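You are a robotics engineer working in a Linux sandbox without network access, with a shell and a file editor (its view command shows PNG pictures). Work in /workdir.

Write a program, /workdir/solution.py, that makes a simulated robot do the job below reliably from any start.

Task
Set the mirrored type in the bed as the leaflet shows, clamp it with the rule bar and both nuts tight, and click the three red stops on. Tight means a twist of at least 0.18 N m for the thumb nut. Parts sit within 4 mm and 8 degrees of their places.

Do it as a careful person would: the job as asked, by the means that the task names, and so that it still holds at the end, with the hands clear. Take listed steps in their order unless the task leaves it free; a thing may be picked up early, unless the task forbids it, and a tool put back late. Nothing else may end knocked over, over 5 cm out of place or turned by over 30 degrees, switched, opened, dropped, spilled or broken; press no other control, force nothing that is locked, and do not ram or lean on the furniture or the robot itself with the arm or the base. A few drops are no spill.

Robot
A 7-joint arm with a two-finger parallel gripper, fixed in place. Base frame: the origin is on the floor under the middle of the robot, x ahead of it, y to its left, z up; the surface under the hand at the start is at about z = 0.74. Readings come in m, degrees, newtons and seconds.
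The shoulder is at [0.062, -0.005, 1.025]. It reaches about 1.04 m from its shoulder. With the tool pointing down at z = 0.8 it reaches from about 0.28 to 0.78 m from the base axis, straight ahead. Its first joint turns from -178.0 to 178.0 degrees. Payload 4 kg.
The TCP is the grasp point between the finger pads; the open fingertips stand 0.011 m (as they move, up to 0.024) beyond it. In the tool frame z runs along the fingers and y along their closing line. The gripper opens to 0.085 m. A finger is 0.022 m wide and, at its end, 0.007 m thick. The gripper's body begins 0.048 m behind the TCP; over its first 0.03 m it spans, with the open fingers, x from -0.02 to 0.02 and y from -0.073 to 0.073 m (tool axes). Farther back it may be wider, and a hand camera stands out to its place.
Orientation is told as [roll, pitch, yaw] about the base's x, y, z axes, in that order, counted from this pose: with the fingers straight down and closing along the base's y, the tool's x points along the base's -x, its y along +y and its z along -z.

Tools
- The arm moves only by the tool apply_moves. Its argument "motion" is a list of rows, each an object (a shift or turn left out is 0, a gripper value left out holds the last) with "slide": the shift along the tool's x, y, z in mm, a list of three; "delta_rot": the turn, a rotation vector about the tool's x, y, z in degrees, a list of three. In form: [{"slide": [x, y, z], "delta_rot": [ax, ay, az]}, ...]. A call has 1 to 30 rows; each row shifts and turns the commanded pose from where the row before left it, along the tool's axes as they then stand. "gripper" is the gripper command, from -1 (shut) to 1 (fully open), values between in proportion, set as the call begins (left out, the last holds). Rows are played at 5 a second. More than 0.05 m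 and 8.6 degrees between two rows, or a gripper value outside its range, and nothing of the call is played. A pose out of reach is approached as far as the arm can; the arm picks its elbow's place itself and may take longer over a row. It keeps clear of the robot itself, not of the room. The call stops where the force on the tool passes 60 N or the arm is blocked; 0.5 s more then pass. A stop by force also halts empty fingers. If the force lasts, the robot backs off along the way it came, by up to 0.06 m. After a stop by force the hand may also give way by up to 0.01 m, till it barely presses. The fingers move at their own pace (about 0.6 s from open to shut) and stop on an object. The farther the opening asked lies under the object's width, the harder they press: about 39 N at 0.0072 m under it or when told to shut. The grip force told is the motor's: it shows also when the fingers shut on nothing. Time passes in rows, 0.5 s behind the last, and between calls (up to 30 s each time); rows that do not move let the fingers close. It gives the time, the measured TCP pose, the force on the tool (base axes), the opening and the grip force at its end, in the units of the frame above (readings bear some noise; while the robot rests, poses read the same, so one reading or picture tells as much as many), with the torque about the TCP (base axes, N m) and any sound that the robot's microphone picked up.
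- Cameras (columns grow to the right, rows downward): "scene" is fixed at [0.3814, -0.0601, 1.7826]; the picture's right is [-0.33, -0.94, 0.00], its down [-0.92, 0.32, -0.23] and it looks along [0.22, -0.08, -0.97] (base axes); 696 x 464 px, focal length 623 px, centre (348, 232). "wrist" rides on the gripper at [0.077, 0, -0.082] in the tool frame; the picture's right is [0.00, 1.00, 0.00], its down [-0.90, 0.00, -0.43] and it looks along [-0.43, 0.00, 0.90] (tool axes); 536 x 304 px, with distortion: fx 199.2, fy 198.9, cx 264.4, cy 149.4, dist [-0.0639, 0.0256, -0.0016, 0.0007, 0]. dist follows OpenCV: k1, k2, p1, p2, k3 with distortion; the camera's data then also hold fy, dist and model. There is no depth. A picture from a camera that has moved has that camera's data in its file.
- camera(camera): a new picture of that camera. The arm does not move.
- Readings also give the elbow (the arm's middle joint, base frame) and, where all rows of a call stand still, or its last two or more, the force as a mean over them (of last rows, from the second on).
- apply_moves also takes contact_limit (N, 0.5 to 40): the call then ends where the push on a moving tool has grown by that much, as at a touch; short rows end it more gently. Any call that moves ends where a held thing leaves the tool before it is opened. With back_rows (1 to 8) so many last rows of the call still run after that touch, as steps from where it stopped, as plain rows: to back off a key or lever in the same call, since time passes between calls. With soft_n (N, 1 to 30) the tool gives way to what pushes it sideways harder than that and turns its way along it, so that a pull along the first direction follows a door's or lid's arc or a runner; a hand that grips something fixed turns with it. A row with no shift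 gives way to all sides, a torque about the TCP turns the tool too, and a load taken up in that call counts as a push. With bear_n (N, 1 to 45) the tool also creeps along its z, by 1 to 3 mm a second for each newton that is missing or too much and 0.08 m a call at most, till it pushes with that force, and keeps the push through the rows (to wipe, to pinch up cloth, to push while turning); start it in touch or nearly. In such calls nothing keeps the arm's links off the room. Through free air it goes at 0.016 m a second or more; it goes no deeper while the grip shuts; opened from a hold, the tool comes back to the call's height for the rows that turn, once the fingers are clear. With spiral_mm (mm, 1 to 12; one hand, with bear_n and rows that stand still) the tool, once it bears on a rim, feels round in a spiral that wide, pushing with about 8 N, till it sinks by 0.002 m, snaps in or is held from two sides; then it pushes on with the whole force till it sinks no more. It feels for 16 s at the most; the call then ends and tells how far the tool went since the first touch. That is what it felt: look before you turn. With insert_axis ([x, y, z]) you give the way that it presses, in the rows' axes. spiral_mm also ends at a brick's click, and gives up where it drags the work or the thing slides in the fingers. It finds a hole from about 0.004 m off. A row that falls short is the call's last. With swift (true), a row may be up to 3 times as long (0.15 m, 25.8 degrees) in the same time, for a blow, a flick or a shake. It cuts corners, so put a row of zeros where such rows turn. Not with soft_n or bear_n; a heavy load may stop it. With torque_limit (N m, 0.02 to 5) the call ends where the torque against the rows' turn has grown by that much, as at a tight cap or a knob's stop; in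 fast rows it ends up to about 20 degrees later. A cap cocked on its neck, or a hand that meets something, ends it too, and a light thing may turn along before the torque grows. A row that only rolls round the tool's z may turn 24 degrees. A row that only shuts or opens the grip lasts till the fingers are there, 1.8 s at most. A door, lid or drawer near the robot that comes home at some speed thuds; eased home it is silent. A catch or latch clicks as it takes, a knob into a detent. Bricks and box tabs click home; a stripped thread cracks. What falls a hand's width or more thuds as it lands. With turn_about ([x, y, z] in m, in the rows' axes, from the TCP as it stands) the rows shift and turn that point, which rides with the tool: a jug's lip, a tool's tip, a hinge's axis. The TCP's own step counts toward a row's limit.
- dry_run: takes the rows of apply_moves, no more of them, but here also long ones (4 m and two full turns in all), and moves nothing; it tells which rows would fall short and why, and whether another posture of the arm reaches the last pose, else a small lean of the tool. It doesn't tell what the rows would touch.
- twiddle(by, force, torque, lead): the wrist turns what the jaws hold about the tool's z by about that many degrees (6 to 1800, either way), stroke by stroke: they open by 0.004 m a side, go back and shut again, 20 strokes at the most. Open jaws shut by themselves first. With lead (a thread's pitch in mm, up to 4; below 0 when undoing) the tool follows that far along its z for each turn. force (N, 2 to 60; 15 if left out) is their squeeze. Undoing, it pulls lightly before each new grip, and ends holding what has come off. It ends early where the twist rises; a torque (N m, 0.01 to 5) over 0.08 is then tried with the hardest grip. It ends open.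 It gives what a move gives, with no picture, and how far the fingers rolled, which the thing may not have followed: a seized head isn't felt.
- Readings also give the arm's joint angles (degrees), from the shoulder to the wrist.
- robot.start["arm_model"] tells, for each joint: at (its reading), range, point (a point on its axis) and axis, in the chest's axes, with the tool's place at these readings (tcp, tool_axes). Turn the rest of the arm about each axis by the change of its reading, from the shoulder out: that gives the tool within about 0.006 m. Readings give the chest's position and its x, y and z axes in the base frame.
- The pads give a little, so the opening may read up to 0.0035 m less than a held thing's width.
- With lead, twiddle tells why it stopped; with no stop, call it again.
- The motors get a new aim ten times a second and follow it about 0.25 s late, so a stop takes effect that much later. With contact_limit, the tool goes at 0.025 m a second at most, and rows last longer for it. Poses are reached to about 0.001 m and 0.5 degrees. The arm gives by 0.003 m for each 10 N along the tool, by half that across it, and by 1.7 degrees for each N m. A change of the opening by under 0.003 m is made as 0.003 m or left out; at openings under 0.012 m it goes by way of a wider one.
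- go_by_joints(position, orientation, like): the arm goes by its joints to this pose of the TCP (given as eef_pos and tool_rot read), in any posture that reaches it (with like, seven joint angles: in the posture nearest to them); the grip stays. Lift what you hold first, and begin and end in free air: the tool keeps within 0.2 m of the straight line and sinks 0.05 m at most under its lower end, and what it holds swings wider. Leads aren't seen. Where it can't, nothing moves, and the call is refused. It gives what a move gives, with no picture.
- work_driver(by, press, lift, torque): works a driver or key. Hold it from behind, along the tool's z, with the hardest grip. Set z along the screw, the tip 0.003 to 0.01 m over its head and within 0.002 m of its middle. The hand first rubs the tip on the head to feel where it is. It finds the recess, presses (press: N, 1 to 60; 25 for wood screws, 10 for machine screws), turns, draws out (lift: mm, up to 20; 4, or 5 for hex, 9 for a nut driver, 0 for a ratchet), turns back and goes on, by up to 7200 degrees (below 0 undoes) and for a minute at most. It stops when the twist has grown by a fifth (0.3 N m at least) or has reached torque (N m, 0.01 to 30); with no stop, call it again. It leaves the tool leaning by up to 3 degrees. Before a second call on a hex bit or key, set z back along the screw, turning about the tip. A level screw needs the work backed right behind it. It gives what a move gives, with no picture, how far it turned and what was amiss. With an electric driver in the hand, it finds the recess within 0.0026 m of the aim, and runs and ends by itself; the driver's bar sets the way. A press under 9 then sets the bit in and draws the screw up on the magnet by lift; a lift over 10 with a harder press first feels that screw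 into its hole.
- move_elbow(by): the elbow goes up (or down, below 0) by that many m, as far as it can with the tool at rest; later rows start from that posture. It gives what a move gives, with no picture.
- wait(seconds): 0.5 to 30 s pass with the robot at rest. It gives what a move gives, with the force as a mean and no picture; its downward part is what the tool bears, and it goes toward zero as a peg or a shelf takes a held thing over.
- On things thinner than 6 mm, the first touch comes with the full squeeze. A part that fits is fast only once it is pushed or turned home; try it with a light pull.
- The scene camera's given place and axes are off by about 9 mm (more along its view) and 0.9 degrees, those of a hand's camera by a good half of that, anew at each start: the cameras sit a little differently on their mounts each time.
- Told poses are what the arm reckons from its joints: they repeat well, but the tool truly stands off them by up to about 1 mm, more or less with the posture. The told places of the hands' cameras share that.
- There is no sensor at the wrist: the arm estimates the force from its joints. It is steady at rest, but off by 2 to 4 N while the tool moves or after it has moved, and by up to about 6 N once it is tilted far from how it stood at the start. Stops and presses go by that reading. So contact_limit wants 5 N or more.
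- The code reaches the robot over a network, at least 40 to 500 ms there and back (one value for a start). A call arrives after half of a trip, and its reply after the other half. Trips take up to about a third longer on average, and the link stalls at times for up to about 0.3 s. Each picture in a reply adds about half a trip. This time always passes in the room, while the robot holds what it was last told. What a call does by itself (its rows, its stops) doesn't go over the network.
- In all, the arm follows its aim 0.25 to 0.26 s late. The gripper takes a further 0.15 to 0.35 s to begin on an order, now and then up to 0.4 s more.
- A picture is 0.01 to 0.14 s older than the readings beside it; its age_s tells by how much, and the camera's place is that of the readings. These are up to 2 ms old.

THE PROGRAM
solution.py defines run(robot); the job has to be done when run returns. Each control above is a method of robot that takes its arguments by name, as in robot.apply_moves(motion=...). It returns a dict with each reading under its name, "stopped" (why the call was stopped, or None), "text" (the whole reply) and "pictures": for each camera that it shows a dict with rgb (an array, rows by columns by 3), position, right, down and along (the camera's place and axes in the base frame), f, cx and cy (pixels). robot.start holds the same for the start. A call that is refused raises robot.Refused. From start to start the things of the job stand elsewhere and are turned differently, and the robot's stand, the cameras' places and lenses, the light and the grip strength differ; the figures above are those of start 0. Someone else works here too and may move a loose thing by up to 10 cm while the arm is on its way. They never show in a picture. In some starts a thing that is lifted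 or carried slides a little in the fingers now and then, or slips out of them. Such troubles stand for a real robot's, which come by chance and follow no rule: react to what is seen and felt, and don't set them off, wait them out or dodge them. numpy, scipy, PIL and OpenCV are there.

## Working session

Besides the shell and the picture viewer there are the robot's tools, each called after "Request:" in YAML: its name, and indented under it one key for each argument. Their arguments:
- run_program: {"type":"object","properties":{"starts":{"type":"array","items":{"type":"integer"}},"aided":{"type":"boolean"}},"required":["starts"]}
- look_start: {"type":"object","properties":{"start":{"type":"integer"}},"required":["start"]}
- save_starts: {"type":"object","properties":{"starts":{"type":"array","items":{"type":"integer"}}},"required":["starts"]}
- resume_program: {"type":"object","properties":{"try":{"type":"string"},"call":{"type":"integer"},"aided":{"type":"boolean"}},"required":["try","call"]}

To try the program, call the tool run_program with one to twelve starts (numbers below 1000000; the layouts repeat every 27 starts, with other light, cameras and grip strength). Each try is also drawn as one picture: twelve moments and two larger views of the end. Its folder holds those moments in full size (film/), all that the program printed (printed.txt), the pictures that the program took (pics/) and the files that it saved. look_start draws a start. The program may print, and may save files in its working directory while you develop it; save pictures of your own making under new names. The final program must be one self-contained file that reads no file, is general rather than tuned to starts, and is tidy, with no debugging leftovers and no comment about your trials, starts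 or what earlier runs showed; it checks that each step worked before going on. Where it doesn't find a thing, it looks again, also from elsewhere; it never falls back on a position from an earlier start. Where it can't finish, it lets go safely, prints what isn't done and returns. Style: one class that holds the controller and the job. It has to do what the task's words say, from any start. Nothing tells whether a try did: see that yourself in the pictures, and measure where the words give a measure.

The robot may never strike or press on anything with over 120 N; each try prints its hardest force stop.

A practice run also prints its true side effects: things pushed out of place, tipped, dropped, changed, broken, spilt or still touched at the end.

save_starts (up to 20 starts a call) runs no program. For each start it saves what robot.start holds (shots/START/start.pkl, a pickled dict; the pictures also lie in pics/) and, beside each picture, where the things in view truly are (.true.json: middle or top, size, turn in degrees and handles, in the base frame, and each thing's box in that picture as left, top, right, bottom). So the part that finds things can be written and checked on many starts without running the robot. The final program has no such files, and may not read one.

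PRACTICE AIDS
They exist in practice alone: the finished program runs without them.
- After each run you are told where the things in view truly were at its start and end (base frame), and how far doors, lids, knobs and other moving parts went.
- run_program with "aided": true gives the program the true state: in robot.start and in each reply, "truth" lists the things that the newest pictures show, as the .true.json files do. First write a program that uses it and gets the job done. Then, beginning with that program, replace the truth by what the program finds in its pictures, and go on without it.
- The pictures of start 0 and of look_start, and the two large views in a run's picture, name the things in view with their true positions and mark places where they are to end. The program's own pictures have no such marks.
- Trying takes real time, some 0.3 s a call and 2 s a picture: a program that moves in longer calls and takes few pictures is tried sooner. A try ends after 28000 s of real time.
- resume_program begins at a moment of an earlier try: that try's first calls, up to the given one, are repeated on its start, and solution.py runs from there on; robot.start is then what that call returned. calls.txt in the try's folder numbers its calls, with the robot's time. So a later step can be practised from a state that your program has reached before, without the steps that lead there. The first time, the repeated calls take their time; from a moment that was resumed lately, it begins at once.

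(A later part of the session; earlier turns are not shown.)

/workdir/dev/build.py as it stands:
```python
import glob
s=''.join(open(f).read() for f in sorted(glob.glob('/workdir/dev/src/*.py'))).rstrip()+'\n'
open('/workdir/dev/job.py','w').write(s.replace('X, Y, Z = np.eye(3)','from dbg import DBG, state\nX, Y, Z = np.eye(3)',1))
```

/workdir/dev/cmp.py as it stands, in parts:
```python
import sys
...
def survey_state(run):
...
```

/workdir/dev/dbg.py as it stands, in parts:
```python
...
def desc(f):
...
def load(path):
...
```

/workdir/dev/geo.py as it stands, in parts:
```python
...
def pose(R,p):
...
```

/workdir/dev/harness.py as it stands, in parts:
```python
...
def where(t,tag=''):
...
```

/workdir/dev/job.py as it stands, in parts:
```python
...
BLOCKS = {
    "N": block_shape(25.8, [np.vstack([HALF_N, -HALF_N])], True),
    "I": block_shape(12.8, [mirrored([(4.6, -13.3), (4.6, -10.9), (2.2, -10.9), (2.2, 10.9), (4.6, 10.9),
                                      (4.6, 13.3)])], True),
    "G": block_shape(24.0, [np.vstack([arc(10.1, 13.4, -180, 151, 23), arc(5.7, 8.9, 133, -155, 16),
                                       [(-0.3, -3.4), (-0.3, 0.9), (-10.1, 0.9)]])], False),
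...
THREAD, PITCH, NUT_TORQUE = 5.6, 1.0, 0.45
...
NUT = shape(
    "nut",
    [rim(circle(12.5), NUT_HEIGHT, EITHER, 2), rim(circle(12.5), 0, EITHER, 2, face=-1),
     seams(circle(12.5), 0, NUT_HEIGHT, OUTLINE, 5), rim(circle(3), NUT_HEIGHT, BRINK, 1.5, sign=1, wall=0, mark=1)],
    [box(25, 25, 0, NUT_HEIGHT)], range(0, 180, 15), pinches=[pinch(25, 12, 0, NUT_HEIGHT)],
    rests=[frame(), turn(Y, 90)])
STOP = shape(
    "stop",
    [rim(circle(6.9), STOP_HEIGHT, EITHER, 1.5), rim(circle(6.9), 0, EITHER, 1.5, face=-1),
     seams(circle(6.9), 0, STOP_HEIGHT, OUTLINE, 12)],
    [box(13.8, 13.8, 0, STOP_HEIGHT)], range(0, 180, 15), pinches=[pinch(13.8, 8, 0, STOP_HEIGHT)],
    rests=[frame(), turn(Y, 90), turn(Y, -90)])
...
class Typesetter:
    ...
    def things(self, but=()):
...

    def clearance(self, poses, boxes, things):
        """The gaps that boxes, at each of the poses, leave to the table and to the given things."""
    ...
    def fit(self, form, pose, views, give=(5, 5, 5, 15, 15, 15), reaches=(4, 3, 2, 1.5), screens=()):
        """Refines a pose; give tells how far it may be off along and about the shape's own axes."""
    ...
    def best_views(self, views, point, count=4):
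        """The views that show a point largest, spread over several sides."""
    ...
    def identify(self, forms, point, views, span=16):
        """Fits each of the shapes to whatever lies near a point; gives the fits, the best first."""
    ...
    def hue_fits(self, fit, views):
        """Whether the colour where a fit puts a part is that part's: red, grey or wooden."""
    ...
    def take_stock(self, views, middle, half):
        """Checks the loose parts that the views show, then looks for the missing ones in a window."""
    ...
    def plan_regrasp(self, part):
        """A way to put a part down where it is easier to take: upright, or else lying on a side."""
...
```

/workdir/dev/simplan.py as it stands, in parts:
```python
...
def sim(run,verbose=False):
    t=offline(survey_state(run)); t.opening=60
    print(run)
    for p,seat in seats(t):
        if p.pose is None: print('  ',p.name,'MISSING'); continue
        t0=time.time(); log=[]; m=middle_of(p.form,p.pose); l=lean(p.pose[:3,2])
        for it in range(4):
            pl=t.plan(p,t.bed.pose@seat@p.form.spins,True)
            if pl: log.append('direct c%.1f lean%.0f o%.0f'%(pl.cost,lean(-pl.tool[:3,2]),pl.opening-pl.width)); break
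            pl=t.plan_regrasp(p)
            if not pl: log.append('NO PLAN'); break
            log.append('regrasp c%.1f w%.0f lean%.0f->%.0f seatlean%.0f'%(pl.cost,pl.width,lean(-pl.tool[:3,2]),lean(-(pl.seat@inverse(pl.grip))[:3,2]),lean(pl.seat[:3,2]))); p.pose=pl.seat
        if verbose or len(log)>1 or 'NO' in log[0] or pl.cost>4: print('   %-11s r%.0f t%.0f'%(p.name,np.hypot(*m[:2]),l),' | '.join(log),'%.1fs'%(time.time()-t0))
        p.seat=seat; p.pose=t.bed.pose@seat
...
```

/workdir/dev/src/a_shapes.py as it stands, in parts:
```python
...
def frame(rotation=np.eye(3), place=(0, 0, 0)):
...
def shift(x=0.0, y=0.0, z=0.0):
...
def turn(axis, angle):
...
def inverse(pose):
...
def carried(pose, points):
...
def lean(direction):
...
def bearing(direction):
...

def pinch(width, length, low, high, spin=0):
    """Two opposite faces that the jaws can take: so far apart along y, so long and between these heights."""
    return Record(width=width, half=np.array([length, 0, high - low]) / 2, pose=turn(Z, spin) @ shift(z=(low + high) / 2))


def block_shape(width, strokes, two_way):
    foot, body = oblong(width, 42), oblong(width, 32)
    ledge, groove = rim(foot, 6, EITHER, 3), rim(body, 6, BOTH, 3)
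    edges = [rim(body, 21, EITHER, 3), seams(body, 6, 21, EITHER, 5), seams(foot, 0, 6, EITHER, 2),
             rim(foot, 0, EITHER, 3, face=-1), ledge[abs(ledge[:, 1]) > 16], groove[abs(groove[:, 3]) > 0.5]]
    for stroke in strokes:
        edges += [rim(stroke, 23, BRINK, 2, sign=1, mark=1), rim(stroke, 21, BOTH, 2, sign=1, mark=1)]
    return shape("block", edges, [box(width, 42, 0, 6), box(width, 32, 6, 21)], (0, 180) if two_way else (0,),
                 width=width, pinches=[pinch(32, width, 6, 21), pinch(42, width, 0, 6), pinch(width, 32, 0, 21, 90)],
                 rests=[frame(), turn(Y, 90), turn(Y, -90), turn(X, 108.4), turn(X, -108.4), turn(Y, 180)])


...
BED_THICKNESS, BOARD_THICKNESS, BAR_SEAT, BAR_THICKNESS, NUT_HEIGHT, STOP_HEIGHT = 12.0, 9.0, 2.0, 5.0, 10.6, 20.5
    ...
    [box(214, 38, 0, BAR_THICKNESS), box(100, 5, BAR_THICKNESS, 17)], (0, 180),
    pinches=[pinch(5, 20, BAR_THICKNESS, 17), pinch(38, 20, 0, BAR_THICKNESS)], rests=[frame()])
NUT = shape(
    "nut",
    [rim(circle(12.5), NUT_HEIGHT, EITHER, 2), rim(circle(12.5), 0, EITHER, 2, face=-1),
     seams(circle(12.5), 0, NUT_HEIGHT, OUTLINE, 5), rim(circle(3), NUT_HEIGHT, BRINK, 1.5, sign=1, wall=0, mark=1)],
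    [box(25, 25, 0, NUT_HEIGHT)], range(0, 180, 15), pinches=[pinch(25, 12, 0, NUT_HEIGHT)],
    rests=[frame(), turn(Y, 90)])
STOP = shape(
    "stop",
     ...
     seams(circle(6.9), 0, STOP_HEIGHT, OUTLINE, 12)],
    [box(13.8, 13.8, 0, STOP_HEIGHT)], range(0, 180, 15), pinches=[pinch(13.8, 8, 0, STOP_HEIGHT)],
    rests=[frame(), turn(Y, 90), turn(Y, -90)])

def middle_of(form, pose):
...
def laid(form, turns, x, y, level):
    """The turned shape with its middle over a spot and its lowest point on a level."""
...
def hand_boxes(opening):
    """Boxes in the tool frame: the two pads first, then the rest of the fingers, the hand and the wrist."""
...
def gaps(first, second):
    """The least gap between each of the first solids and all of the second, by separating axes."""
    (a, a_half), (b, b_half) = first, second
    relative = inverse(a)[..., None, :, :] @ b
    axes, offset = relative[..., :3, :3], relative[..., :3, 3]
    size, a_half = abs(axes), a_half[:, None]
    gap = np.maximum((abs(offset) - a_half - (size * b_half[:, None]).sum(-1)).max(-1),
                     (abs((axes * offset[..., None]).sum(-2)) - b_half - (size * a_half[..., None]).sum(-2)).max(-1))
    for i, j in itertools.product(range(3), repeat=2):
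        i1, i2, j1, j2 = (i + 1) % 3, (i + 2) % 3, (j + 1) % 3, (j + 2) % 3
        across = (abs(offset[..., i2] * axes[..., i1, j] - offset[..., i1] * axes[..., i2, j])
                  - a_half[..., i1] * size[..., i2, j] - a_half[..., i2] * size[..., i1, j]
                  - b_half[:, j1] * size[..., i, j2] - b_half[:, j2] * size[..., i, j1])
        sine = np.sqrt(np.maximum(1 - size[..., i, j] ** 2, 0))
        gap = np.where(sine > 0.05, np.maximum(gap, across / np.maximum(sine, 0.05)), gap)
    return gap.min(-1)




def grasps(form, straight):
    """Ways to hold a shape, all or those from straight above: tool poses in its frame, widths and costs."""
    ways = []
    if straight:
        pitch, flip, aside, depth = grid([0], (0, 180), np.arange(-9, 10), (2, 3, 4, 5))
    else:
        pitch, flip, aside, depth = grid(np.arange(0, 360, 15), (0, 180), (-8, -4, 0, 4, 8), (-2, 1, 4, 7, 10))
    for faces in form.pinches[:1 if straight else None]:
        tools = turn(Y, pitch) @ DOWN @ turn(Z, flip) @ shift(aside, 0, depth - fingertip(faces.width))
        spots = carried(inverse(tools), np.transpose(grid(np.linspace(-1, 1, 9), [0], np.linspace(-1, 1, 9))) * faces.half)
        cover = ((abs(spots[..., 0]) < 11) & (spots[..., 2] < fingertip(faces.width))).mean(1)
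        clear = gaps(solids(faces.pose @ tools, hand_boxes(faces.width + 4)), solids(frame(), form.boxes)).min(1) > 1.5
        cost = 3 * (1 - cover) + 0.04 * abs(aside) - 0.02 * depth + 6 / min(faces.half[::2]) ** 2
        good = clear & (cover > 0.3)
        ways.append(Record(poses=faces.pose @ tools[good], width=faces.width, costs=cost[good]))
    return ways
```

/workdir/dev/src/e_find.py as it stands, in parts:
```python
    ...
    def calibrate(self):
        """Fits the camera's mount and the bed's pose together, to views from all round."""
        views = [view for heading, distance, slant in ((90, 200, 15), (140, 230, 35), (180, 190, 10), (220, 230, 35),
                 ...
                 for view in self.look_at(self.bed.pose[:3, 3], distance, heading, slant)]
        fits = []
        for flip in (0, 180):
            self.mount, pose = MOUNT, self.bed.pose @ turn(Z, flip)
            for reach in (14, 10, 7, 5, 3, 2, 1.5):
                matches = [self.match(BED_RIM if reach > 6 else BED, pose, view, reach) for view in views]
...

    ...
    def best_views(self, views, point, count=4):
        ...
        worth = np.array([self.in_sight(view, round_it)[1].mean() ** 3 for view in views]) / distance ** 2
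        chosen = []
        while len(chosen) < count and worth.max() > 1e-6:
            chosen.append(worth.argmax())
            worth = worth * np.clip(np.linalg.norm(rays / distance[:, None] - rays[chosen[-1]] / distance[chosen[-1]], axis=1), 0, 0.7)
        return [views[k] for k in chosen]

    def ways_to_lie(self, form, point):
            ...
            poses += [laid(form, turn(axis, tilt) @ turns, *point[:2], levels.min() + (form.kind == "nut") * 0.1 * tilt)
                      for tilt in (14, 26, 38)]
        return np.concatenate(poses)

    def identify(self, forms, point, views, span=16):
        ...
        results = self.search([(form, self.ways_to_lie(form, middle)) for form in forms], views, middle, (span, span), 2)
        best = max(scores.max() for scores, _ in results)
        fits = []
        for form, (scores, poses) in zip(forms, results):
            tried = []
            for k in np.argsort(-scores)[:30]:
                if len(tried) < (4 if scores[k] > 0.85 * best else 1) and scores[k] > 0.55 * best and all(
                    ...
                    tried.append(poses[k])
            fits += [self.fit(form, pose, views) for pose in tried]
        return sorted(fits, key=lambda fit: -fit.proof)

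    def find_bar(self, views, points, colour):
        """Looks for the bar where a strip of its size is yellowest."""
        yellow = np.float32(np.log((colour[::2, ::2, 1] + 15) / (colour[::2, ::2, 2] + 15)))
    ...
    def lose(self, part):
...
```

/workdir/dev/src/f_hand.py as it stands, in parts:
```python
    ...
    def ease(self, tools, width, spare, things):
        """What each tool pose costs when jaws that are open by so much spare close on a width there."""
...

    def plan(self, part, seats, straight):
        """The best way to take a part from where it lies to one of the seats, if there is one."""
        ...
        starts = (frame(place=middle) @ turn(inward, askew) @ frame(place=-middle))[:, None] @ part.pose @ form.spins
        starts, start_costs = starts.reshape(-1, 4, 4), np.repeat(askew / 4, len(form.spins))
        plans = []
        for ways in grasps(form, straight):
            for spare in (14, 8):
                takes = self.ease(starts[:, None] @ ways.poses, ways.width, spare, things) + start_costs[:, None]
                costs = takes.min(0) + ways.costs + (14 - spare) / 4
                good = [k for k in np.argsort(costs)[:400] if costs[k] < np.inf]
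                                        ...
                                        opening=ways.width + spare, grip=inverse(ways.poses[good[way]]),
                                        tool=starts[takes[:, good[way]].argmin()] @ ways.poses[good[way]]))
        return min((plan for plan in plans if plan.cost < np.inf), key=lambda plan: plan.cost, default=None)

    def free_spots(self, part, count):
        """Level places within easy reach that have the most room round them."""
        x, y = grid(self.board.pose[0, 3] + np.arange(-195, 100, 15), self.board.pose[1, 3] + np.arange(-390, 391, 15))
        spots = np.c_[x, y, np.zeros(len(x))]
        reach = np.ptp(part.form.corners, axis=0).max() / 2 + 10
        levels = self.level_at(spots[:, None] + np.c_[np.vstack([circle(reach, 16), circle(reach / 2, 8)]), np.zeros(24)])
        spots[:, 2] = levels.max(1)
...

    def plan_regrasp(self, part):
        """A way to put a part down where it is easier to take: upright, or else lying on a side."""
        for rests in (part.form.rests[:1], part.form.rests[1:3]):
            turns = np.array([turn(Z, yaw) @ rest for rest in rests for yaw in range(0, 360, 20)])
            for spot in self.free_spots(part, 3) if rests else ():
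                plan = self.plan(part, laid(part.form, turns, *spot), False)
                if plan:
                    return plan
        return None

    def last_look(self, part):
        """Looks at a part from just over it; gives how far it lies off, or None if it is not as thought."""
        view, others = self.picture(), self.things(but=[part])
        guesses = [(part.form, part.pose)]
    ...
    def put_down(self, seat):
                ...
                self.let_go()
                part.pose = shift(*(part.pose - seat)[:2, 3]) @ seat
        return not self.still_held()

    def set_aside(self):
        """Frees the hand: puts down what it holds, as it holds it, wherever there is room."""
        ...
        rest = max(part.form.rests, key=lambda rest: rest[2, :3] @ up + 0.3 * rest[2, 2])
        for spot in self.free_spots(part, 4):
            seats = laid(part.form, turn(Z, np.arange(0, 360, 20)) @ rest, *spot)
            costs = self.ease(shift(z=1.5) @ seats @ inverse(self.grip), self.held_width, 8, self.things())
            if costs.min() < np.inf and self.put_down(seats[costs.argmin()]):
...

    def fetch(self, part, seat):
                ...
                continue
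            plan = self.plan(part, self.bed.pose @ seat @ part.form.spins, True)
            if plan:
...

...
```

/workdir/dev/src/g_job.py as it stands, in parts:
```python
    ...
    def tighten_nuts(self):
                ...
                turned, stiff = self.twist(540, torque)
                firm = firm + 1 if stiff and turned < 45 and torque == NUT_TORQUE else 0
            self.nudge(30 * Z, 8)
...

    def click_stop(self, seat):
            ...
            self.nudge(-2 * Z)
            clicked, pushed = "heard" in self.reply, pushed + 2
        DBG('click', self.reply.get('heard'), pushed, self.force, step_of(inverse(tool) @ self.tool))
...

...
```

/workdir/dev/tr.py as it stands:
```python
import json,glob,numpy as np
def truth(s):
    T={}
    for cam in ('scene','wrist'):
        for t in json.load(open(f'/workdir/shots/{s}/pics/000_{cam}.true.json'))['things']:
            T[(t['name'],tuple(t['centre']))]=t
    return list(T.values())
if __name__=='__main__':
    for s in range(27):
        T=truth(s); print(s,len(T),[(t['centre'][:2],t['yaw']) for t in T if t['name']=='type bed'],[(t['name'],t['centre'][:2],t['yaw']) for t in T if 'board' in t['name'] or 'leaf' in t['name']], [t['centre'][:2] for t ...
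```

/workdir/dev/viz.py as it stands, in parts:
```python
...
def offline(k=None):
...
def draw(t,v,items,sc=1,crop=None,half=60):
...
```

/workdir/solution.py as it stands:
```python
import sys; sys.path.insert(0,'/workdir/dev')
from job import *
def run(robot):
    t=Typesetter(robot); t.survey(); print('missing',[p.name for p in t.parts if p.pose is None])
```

View /workdir/dev/a.png

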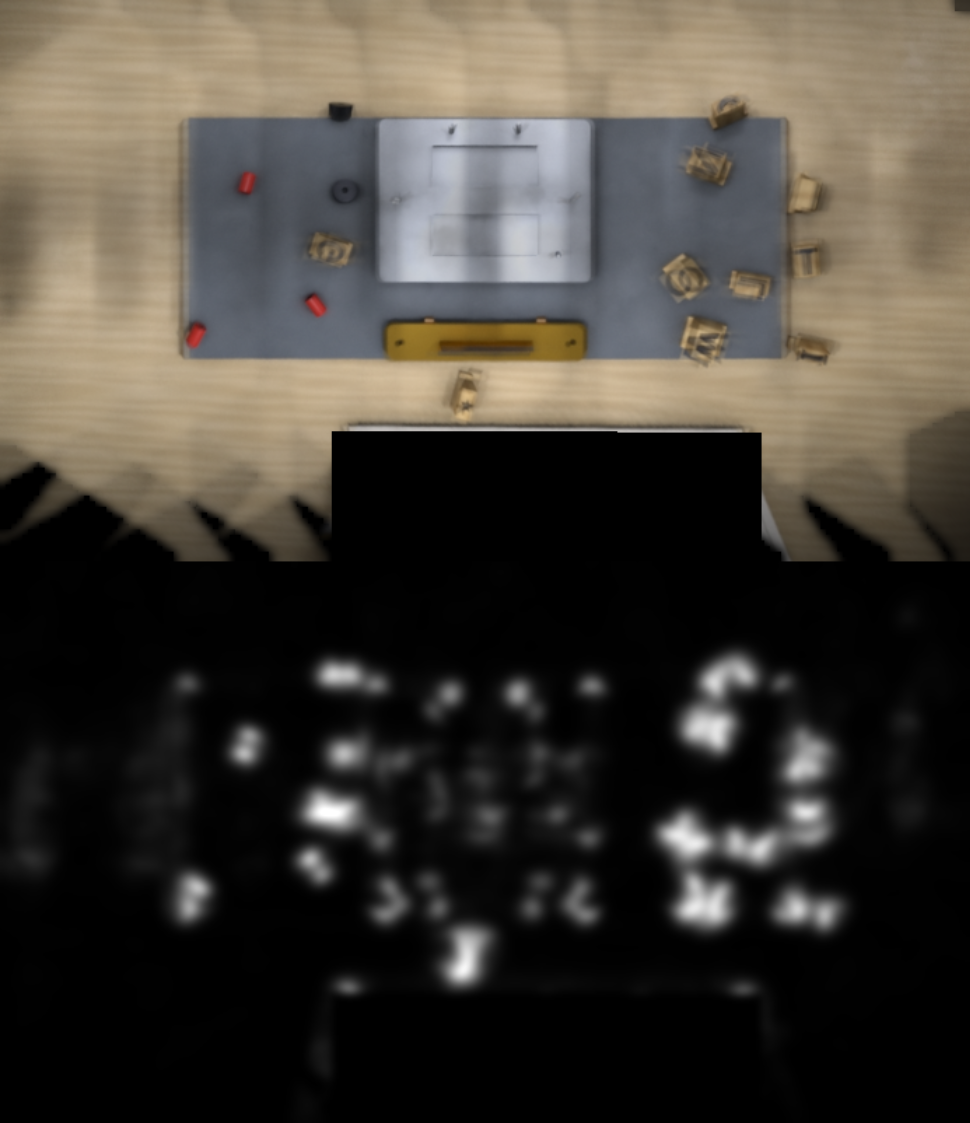

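```bash
cd /workdir/dev; grep '^peak \[ *4[56]' ../runs/017_start66/dbg.txt | sed 's/np.float[0-9]*//g' | cut -c1-200 | head -5; cat > x2.py <<'EOF'
from viz import *
run='017_start66'
L=load('/workdir/runs/'+run); k=[k for a,k in L if a and a[0]=='sweep'][0]; V=k['views']
t=offline(k['state'])
for pt in ((455,-34,755),(457,-35,755),(457,-22,755)):
    pt=np.array(pt,float)
    for forms in ([NUT],[*BLOCKS.values(),NUT,STOP]):
      fits=t.identify(forms,pt,V)
      for f in fits[:2]: t.hue_fits(f,t.best_views(V,pt)); print(pt,desc(f))
EOF
python x2.py
```

```text
peak [467. 371. 755.] 0.266 moon [459.2 385.7 758.9] y-155 t1 p8.7 s0.73 m0.81 n305 h[0.15 0.42] | I [459.5 385.8 758.8] y25 t1 p5.0 s0.52 m0.17 n321 h[0.16 0.43]
peak [458. -37. 755.] 0.254 
peak [460. -22. 755.] 0.238 
peak [463. -50. 755.] 0.146 
peak [464.  -8. 755.] 0.141 
[455. -34. 755.] nut [454.  -30.4 744.3] y-2 t8 p2.8 s0.39 m0.11 n323 h[-0.01 -0.03]
[455. -34. 755.] stop [453.1 -30.6 751.5] y-3 t75 p5.8 s0.59 m0.00 n269 h[0.04 0.1 ]
[455. -34. 755.] stop [453.  -30.6 751.4] y171 t105 p5.8 s0.59 m0.00 n272 h[0.04 0.09]
[457. -35. 755.] nut [452.6 -29.8 751.5] y1 t48 p7.4 s0.67 m0.36 n292 h[0.05 0.1 ]
[457. -35. 755.] nut [454.1 -30.7 744.4] y-2 t10 p2.8 s0.39 m0.12 n323 h[-0.01 -0.03]
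[457. -35. 755.] stop [453.2 -30.2 751.5] y-11 t104 p5.5 s0.57 m0.00 n267 h[0.04 0.08]
[457. -35. 755.] stop [453.7 -30.1 751.6] y175 t74 p5.3 s0.55 m0.00 n271 h[0.04 0.07]
[457. -22. 755.] nut [454.  -30.4 744.3] y-2 t8 p2.8 s0.39 m0.11 n323 h[-0.01 -0.03]
[457. -22. 755.] stop [453.1 -30.6 751.5] y-3 t75 p5.8 s0.59 m0.00 n269 h[0.04 0.1 ]
[457. -22. 755.] stop [453.  -30.6 751.4] y171 t105 p5.8 s0.59 m0.00 n272 h[0.04 0.09]
```

```bash
cd /workdir/dev; cat > x2.py <<'EOF'
from viz import *
import time
run='017_start68'
L=load('/workdir/runs/'+run); k=[k for a,k in L if a and a[0]=='sweep'][0]; V=k['views']
t=offline(k['state'])
pt=np.array((667,-169,755.))
f=t.identify([BLOCKS['G']],pt,V)[0]; vs=t.best_views(V,pt)
print(desc(f),f.pose[:3,2],len(vs))
top=f.pose@shift(z=21)
t0=time.time()
for a in range(0,360,45):
    g=t.fit(f.form,top@turn(turn(Z,a)[:3,0],12)@shift(z=-21),vs); print(a,desc(g),g.pose[:3,2])
print(time.time()-t0)
g=t.fit(f.form,f.pose,vs,reaches=(7,6,5,4,3,2,1.5)); print(desc(g))
EOF
python x2.py; python -c "
from tr import truth
print([t for t in truth(14) if ' g ' in t['name']])"
```

```text
G [ 665.3 -169.7  753.5] y-134 t15 p9.4 s0.67 m0.88 n485 [-0.16 -0.19  0.97] 3
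0 G [ 666.8 -168.3  754.2] y-132 t25 p12.5 s0.82 m0.94 n456 [-0.28 -0.31  0.91]
45 G [ 666.8 -168.2  754.2] y-132 t25 p12.5 s0.82 m0.94 n456 [-0.29 -0.31  0.91]
90 G [ 666.8 -168.2  754.2] y-132 t25 p12.5 s0.82 m0.94 n456 [-0.28 -0.31  0.91]
135 G [ 666.7 -168.2  754.2] y-132 t25 p12.4 s0.82 m0.94 n456 [-0.28 -0.31  0.91]
180 G [ 666.7 -168.2  754.2] y-132 t25 p12.5 s0.82 m0.94 n456 [-0.28 -0.31  0.91]
225 G [ 665.7 -169.4  753.6] y-134 t17 p10.0 s0.69 m0.90 n486 [-0.2  -0.22  0.96]
270 G [ 666.  -169.1  753.7] y-133 t19 p10.9 s0.74 m0.92 n486 [-0.22 -0.24  0.94]
315 G [ 665.7 -169.4  753.6] y-134 t17 p10.0 s0.69 m0.90 n486 [-0.2  -0.22  0.96]
0.2519352436065674
G [ 666.7 -168.2  754.2] y-132 t25 p12.5 s0.82 m0.94 n456
[{'name': 'letter g block', 'centre': [0.666, -0.169, 0.755], 'size': [0.024, 0.042, 0.023], 'yaw': -132.0, 'tilt': 25, 'foot_top_z': [0.74, 0.771], 'box': [48, 181, 71, 201]}]
```

```bash
cd /workdir/dev; cat > p.py <<'EOF'
import sys
def rep(f,a,b):
    p='/workdir/dev/src/'+f; s=open(p).read()
    assert s.count(a)==1,(f,s.count(a),a[:60])
    open(p,'w').write(s.replace(a,b))
EOF
cat > e1.py <<'EOF'
from p import rep
rep('a_shapes.py','''def pinch(width, length, low, high, spin=0):
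    """Two opposite faces that the jaws can take: so far apart along y, so long and between these heights."""
    return Record(width=width, half=np.array([length, 0, high - low]) / 2, pose=turn(Z, spin) @ shift(z=(low + high) / 2))
''','''def pinch(width, length, low, high, axes=frame()):
    """Two opposite faces that the jaws can take: so far apart along y, so long and between these heights."""
    return Record(width=width, half=np.array([length, 0, high - low]) / 2, pose=axes @ shift(z=(low + high) / 2))


def slanted_pinch(lower, upper, slant):
    """Two long edges, given by their y and z, that the jaws can take at a slant."""
    (_, near, height), (_, far, _) = carried(turn(X, -slant), np.array([(0, *lower), (0, *upper)]))
    return pinch(far - near, 20, height - 1.5, height + 1.5, turn(X, slant) @ shift(y=(near + far) / 2))
''')
rep('a_shapes.py','''                 width=width, pinches=[pinch(32, width, 6, 21), pinch(42, width, 0, 6), pinch(width, 32, 0, 21, 90)],
''','''                 width=width,
                 pinches=[pinch(32, width, 6, 21), pinch(42, width, 0, 6), pinch(width, 32, 0, 21, turn(Z, 90))],
''')
rep('a_shapes.py','''    pinches=[pinch(5, 20, BAR_THICKNESS, 17), pinch(38, 20, 0, BAR_THICKNESS)], rests=[frame()])''',
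'''    pinches=[pinch(5, 20, BAR_THICKNESS, 17), pinch(38, 20, 0, BAR_THICKNESS)]
    + [slanted_pinch((-19, 0), (2.5, 17), slant) for slant in (22, 28, 34)],
    rests=[frame(), turn(X, 20), turn(X, -20)])''')
rep('a_shapes.py','''range(0, 180, 15), pinches=[pinch(13.8, 8, 0, STOP_HEIGHT)],
''','''range(0, 180, 15),
    pinches=[pinch(13.8, 8, 0, STOP_HEIGHT), pinch(STOP_HEIGHT, 8, -4, 4, shift(z=STOP_HEIGHT / 2) @ turn(X, 90))],
''')
rep('a_shapes.py','(-2, 1, 4, 7, 10))','(-2, 1, 2.5, 4, 7, 10))')
rep('a_shapes.py','''    return gap.min(-1)



''','''    return gap.min(-1)

''')
rep('a_shapes.py','''    return ways
''','''    return ways


''')
rep('e_find.py','for tilt in (14, 26, 38)]','for tilt in (14, 26, 38, 52)[:3 + (form.kind == "nut")]]')
rep('e_find.py','''        best = max(scores.max() for scores, _ in results)
        fits = []
        for form, (scores, poses) in zip(forms, results):
            tried = []
''','''        fits = []
        for form, (scores, poses) in zip(forms, results):
            tried, best = [], max(rival.max() for other, (rival, _) in zip(forms, results) if other.kind == form.kind)
''')
rep('e_find.py','''            fits += [self.fit(form, pose, views) for pose in tried]
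        return sorted(fits, key=lambda fit: -fit.proof)
''','''            fits += [self.fit(form, pose, views) for pose in tried]
        fits += [self.fit(fit.form, fit.pose, views, reaches=(6, 5, 4, 3, 2, 1.5))
                 for fit in sorted(fits, key=lambda fit: -fit.proof)[:5]]
        return sorted(fits, key=lambda fit: -fit.proof)
''')
rep('f_hand.py','''        starts, start_costs = starts.reshape(-1, 4, 4), np.repeat(askew / 4, len(form.spins))
''','''        starts, start_costs = starts.reshape(-1, 4, 4), np.repeat(askew / 4, len(form.spins))[:, None]
''')
rep('f_hand.py','''                takes = self.ease(starts[:, None] @ ways.poses, ways.width, spare, things) + start_costs[:, None]
''','''                tools = starts[:, None] @ ways.poses
                takes = self.ease(tools, ways.width, spare, things) + start_costs
                unsure = (takes < np.inf) & (start_costs > 0)
                if unsure.any():
                    meets = self.clearance(tools[unsure], hand_boxes(ways.width + spare), [part]).min(1) < 0.5
                    takes[unsure] += np.where(meets, np.inf, 0)
''')
rep('f_hand.py','''tool=starts[takes[:, good[way]].argmin()] @ ways.poses[good[way]]))''','''tool=tools[takes[:, good[way]].argmin(), good[way]]))''')
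rep('f_hand.py','''    def free_spots(self, part, count):
        """Level places within easy reach that have the most room round them."""
''','''    def free_spots(self, part, rests, count):
        """For the level places in easy reach that have the most room: the poses in which a part fits there."""
''')
rep('f_hand.py','''        reach = np.ptp(part.form.corners, axis=0).max() / 2 + 10
''','''        reach = min(np.ptp(part.form.corners, axis=0).max() / 2 + 10, 50)
''')
rep('f_hand.py','''        chosen = []
        while len(chosen) < count and worth.max() > -np.inf:
            chosen.append(spots[worth.argmax()])
            worth[np.linalg.norm(spots - chosen[-1], axis=1) < 70] = -np.inf
        return chosen
''','''        turns = np.array([turn(Z, yaw) @ rest for rest in rests for yaw in range(0, 360, 20)])
        while count and len(turns) and worth.max() > -np.inf:
            spot = spots[worth.argmax()]
            seats = laid(part.form, turns, *spot)
            fits = self.clearance(shift(z=9) @ seats, part.form.boxes, self.things(but=[part])).min(1) > 8
            worth[np.linalg.norm(spots - spot, axis=1) < (70 if fits.any() else 20)] = -np.inf
            if fits.any():
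                count -= 1
                yield seats[fits]
''')
rep('f_hand.py','''            turns = np.array([turn(Z, yaw) @ rest for rest in rests for yaw in range(0, 360, 20)])
            for spot in self.free_spots(part, 3) if rests else ():
                plan = self.plan(part, laid(part.form, turns, *spot), False)
''','''            for seats in self.free_spots(part, rests, 3):
                plan = self.plan(part, seats, False)
''')
rep('f_hand.py','''        for spot in self.free_spots(part, 4):
            seats = laid(part.form, turn(Z, np.arange(0, 360, 20)) @ rest, *spot)
''','''        for seats in self.free_spots(part, [rest], 4):
''')
rep('f_hand.py','''                part.pose = shift(*(part.pose - seat)[:2, 3]) @ seat
''','''                part.pose = shift(*(part.pose - seat)[:2, 3]) @ seat
                if 5 < lean(seat[:3, 2]) < 45:
                    self.lose(part)
''')
EOF
python e1.py; python build.py; time python simplan.py $(cd ../runs; ls -d 016_* 017_*) | grep '^01\|bar\|NO\|stop.*seatlean90'
```

```text
016_start28
   rule bar    r748 t36 regrasp c2.8 w27 lean2->14 seatlean20 | direct c1.5 lean20 o14 5.4s
016_start33
016_start37
   rule bar    r775 t22 regrasp c5.2 w5 lean58->60 seatlean0 | direct c1.5 lean0 o14 1.4s
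   second stop r757 t90 regrasp c1.0 w14 lean0->0 seatlean90 | regrasp c4.4 w14 lean30->60 seatlean0 | direct c1.4 lean0 o14 15.5s
   third stop  r537 t92 regrasp c2.1 w20 lean2->15 seatlean90 | regrasp c3.9 w14 lean60->30 seatlean0 | direct c1.4 lean0 o14 19.5s
016_start46
017_start56
   rule bar    r832 t0 regrasp c4.1 w5 lean18->15 seatlean0 | direct c1.4 lean0 o14 0.9s
017_start57
   rule bar    r734 t31 regrasp c2.7 w27 lean4->14 seatlean20 | direct c1.5 lean20 o14 5.5s
017_start58
   third stop  r616 t91 regrasp c1.1 w20 lean1->0 seatlean90 | regrasp c3.6 w14 lean60->30 seatlean0 | direct c1.4 lean0 o14 14.1s
017_start59
017_start61
   third stop  r551 t90 regrasp c3.7 w20 lean0->15 seatlean90 | regrasp c3.6 w14 lean30->60 seatlean0 | direct c1.4 lean0 o14 14.5s
017_start62
017_start63
   rule bar    r739 t16 regrasp c4.8 w5 lean4->0 seatlean0 | direct c1.4 lean0 o14 0.7s
   first stop  r618 t130 regrasp c2.0 w14 lean25->15 seatlean90 | regrasp c3.9 w14 lean30->60 seatlean0 | direct c1.4 lean0 o14 16.8s
   second stop r472 t92 regrasp c1.1 w14 lean2->0 seatlean90 | regrasp c3.8 w14 lean60->30 seatlean0 | direct c1.5 lean0 o14 25.3s
017_start65
017_start66
017_start67
017_start68
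   rule bar    r747 t9 regrasp c2.5 w5 lean29->30 seatlean0 | direct c1.5 lean0 o14 0.8s
017_start69
real	6m6.336s
user	5m43.117s
sys	0m16.093s
```

```bash
cd /workdir/dev; cat > e2.py <<'EOF'
from p import rep
s=open('/workdir/dev/src/f_hand.py').read()
a=s.index('    def plan(self, part'); b=s.index('    def free_spots')
s=s[:a]+'''    def holds(self, part, straight):
        """The best ways to take a part where it lies, for each pair of its faces and each opening of the jaws."""
        form, middle, things = part.form, middle_of(part.form, part.pose), self.things(but=[part])
        if len(form.spins) > 2:
            part.pose = part.pose @ turn(Z, bearing(part.pose[2, :3]))
        inward = np.cross(middle * (1, 1, 0), Z) / np.hypot(*middle[:2])
        # The jaws square up a part that they meet a little askew.
        askew = np.array([0] if straight or form is STOP else [0, 6, 12])
        starts = (frame(place=middle) @ turn(inward, askew) @ frame(place=-middle))[:, None] @ part.pose @ form.spins
        starts, askew = starts.reshape(-1, 4, 4), np.repeat(askew, len(form.spins))[:, None]
        holds = []
        for ways, spare in itertools.product(grasps(form, straight), (14, 8)):
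            tools = starts[:, None] @ ways.poses
            costs = self.ease(tools, ways.width, spare, things) + ways.costs + (askew + 14 - spare) / 4
            unsure = (costs < np.inf) & (askew > 0)
            if unsure.any():
                meets = self.clearance(tools[unsure], hand_boxes(ways.width + spare), [part]).min(1) < 0.5
                costs[unsure] += np.where(meets, np.inf, 0)
            good = [k for k in np.argsort(costs.min(0))[:300] if costs[:, k].min() < np.inf]
            if good:
                holds.append(Record(width=ways.width, opening=ways.width + spare, poses=ways.poses[good],
                                    tools=tools[costs.argmin(0)[good], good], costs=costs.min(0)[good]))
        return holds

    def plan(self, part, holds, seats):
        """The best of the holds by which a part can also be put in one of the seats, if there is one."""
        best = None
        for hold in holds:
            if not best or hold.costs[0] < best.cost:
                costs = self.ease(seats[:, None] @ hold.poses, hold.width, 8, self.things(but=[part])) + hold.costs
                seat, way = np.unravel_index(costs.argmin(), costs.shape)
                if costs.min() < (best.cost if best else np.inf):
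                    best = Record(cost=costs.min(), seat=seats[seat], width=hold.width, opening=hold.opening,
                                  grip=inverse(hold.poses[way]), tool=hold.tools[way])
        return best

'''+s[b:]
open('/workdir/dev/src/f_hand.py','w').write(s)
rep('f_hand.py','''        for rests in (part.form.rests[:1], part.form.rests[1:3]):
''','''        holds = self.holds(part, False)
        for rests in (part.form.rests[:1], part.form.rests[1:3]):
''')
rep('f_hand.py','self.plan(part, seats, False)','self.plan(part, holds, seats)')
rep('f_hand.py','self.plan(part, self.bed.pose @ seat @ part.form.spins, True)','self.plan(part, self.holds(part, True), self.bed.pose @ seat @ part.form.spins)')
EOF
python e2.py; python build.py; sed -i 's/t.plan(p,t.bed.pose@seat@p.form.spins,True)/t.plan(p,t.holds(p,True),t.bed.pose@seat@p.form.spins)/' simplan.py; time python simplan.py 016_start37 017_start63
cat > x1.py <<'EOF'
from viz import *
from cmp import survey_state
ims=[]
for run,i in (('017_start63',13),('017_start63',14)):
    L=load('/workdir/runs/'+run); V=[k for a,k in L if a and a[0]=='sweep'][0]['views']
    t=offline(survey_state(run)); pt=middle_of(STOP,t.parts[i].pose); print(pt)
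    vs=t.best_views(V,np.array(pt,float))
    for v in vs[:4]: ims.append(draw(t,v,[(p.form,p.pose) for p in t.parts if p.pose is not None],4,pt,30))
    while len(ims)%4: ims.append(ims[-1]*0)
im=np.vstack([np.hstack(ims[k:k+4]) for k in range(0,len(ims),4)])
cv2.imwrite('a.png',im[...,::-1])
EOF
python x1.py
```

```text
016_start37
   H           r514 t91 regrasp c3.0 w32 lean61->30 seatlean0 | direct c1.5 lean0 o14 0.7s
   W           r818 t22 regrasp c2.4 w34 lean23->45 seatlean0 | direct c1.7 lean0 o14 0.5s
   moon        r628 t90 regrasp c3.1 w32 lean45->45 seatlean0 | direct c1.8 lean0 o14 0.3s
   rule bar    r775 t22 regrasp c5.2 w5 lean58->60 seatlean0 | direct c1.5 lean0 o14 1.3s
   first stop  r659 t89 regrasp c3.6 w14 lean29->60 seatlean0 | direct c1.5 lean0 o14 1.5s
   second stop r757 t90 regrasp c1.0 w14 lean0->0 seatlean90 | regrasp c4.4 w14 lean30->60 seatlean0 | direct c1.4 lean0 o14 2.3s
   third stop  r537 t92 regrasp c2.1 w20 lean2->15 seatlean90 | regrasp c3.9 w14 lean60->30 seatlean0 | direct c1.4 lean0 o14 2.5s
017_start63
   N           r790 t0 regrasp c2.0 w26 lean15->15 seatlean0 | direct c1.3 lean0 o14 0.9s
   W           r844 t14 regrasp c2.6 w32 lean29->30 seatlean0 | direct c1.6 lean0 o14 0.4s
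   moon        r604 t91 regrasp c3.3 w32 lean46->45 seatlean0 | direct c1.7 lean0 o14 0.3s
   rule bar    r739 t16 regrasp c4.8 w5 lean4->0 seatlean0 | direct c1.4 lean0 o14 0.6s
   first stop  r618 t130 regrasp c2.0 w14 lean25->15 seatlean90 | regrasp c3.9 w14 lean30->60 seatlean0 | direct c1.4 lean0 o14 2.3s
   second stop r472 t92 regrasp c1.1 w14 lean2->0 seatlean90 | regrasp c3.8 w14 lean60->30 seatlean0 | direct c1.5 lean0 o14 3.1s
   third stop  r551 t93 regrasp c4.2 w14 lean33->60 seatlean0 | direct c1.5 lean0 o14 1.7s
[ 599.24 -152.87  749.99]
[471.69  12.38 754.71]
real	0m20.789s
user	0m20.537s
sys	0m0.412s
```

View /workdir/dev/a.png

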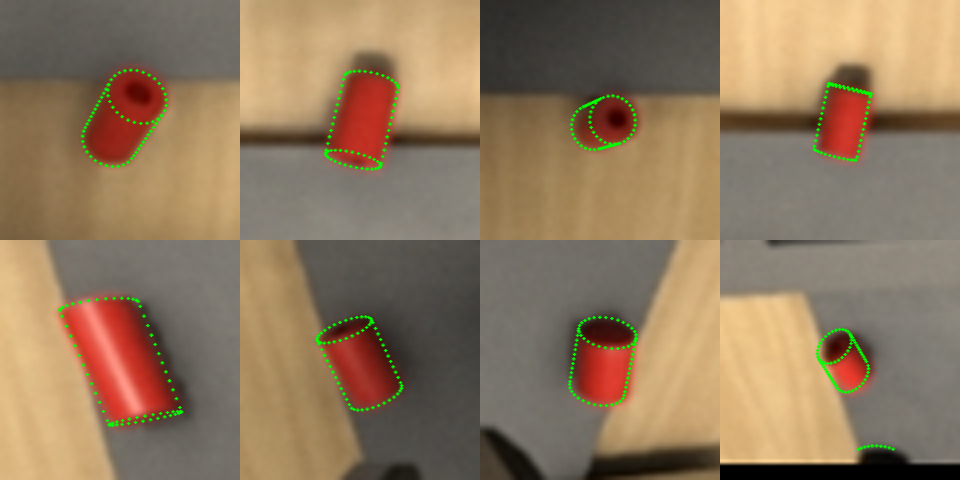

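```bash
cd /workdir/runs; for d in 017_*; do echo $d $(stat -c %y $d/solution.py | cut -c12-19) $(stat -c %y $d/dbg.txt | cut -c12-19) $(stat -c %y $d/printed.txt | cut -c12-19); done; cd ../dev; cat > e3.py <<'EOF'
from p import rep
rep('g_job.py','''firm = firm + 1 if stiff and turned < 45 and torque == NUT_TORQUE else 0''','''firm = firm + 1 if stiff and turned < 70 and torque == NUT_TORQUE else 0''')
rep('g_job.py','''clicked, pushed = "heard" in self.reply, pushed + 2''','''clicked, pushed = any(sound in str(self.reply.get("heard")) for sound in ("snap", "click")), pushed + 2''')
EOF
python e3.py; python build.py; printf "import sys; sys.path.insert(0,'/workdir/dev')\nfrom job import *\n" > ../solution.py
```

```text
017_start56 05:42:14 05:46:28 05:46:28
017_start57 05:41:38 05:45:36 05:45:36
017_start58 05:41:40 05:46:26 05:46:26
017_start59 05:41:40 05:45:51 05:45:51
017_start61 05:42:11 05:46:03 05:46:03
017_start62 05:42:13 05:46:37 05:46:37
017_start63 05:42:15 05:47:05 05:47:05
017_start65 05:41:42 05:46:00 05:46:00
017_start66 05:41:10 05:48:02 05:48:02
017_start67 05:41:11 05:44:42 05:44:42
017_start68 05:41:11 05:45:21 05:45:21
017_start69 05:41:04 05:44:12 05:44:12
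```

```bash
cd /workdir/dev; cat > x3.py <<'EOF'
import resource,time
from viz import *
import pickle
def rss(tag): print(tag,resource.getrusage(resource.RUSAGE_SELF).ru_maxrss//1024,'MB',round(time.process_time(),1))
rss('import')
L=load('/workdir/runs/016_start37'); k=[k for a,k in L if a and a[0]=='sweep'][0]; V=k['views']; del L
t=offline(k['state']); rss('load')
import dbg; dbg.QUIET=True
t.take_stock(V,t.board.pose[:3,3]+(45,0,0),(300,520)); rss('stock')
t.opening=60
for p in (t.stops[1],t.nuts[0],t.bar,t.blocks[3]):
    t.plan_regrasp(p); rss(p.name)
EOF
python x3.py; rm -f dbg.txt; free -m
```

```text
import 82 MB 0.6
load 137 MB 0.6
               total        used        free      shared  buff/cache   available
Mem:            3984         318        3401          13         487        3666
Swap:              0           0           0Traceback (most recent call last):
  File "/workdir/dev/x3.py", line 9, in <module>
    t.take_stock(V,t.board.pose[:3,3]+(45,0,0),(300,520)); rss('stock')
    ~~~~~~~~~~~~^^^^^^^^^^^^^^^^^^^^^^^^^^^^^^^^^^^^^^^^^
  File "/workdir/dev/job.py", line 919, in take_stock
    fits = self.recognise(forms, middle_of(fits[0].form, fits[0].pose), self.inspect(fits[0]) or views)
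                                                                        ~~~~~~~~~~~~^^^^^^^^^
  File "/workdir/dev/job.py", line 962, in inspect
    for view in self.look_at(middle, 140, heading, slant)]
                ~~~~~~~~~~~~^^^^^^^^^^^^^^^^^^^^^^^^^^^^^
  File "/workdir/dev/job.py", line 609, in look_at
    if self.travel(tool):
       ~~~~~~~~~~~^^^^^^
  File "/workdir/dev/job.py", line 579, in travel
    if poses and self.reaches([*poses, *then]):
                 ~~~~~~~~~~~~^^^^^^^^^^^^^^^^^
  File "/workdir/dev/job.py", line 547, in reaches
    reply = self.robot.dry_run(motion=[{"slide": s[:3].tolist(), "delta_rot": s[3:].tolist()} for s in steps])
            ^^^^^^^^^^^^^^^^^^
AttributeError: type object 'Fake' has no attribute 'dry_run'
```

```bash
cd /workdir/dev; sed -i 's/^t=offline(k\[.state.\]);/t=offline(k["state"]); t.look_at=lambda *a:[];/' x3.py; python x3.py; rm -f dbg.txt
```

```text
import 82 MB 0.5
load 137 MB 0.5
stock 260 MB 48.5
second stop 260 MB 49.6
first nut 379 MB 51.6
rule bar 379 MB 52.5
H 379 MB 53.1
```

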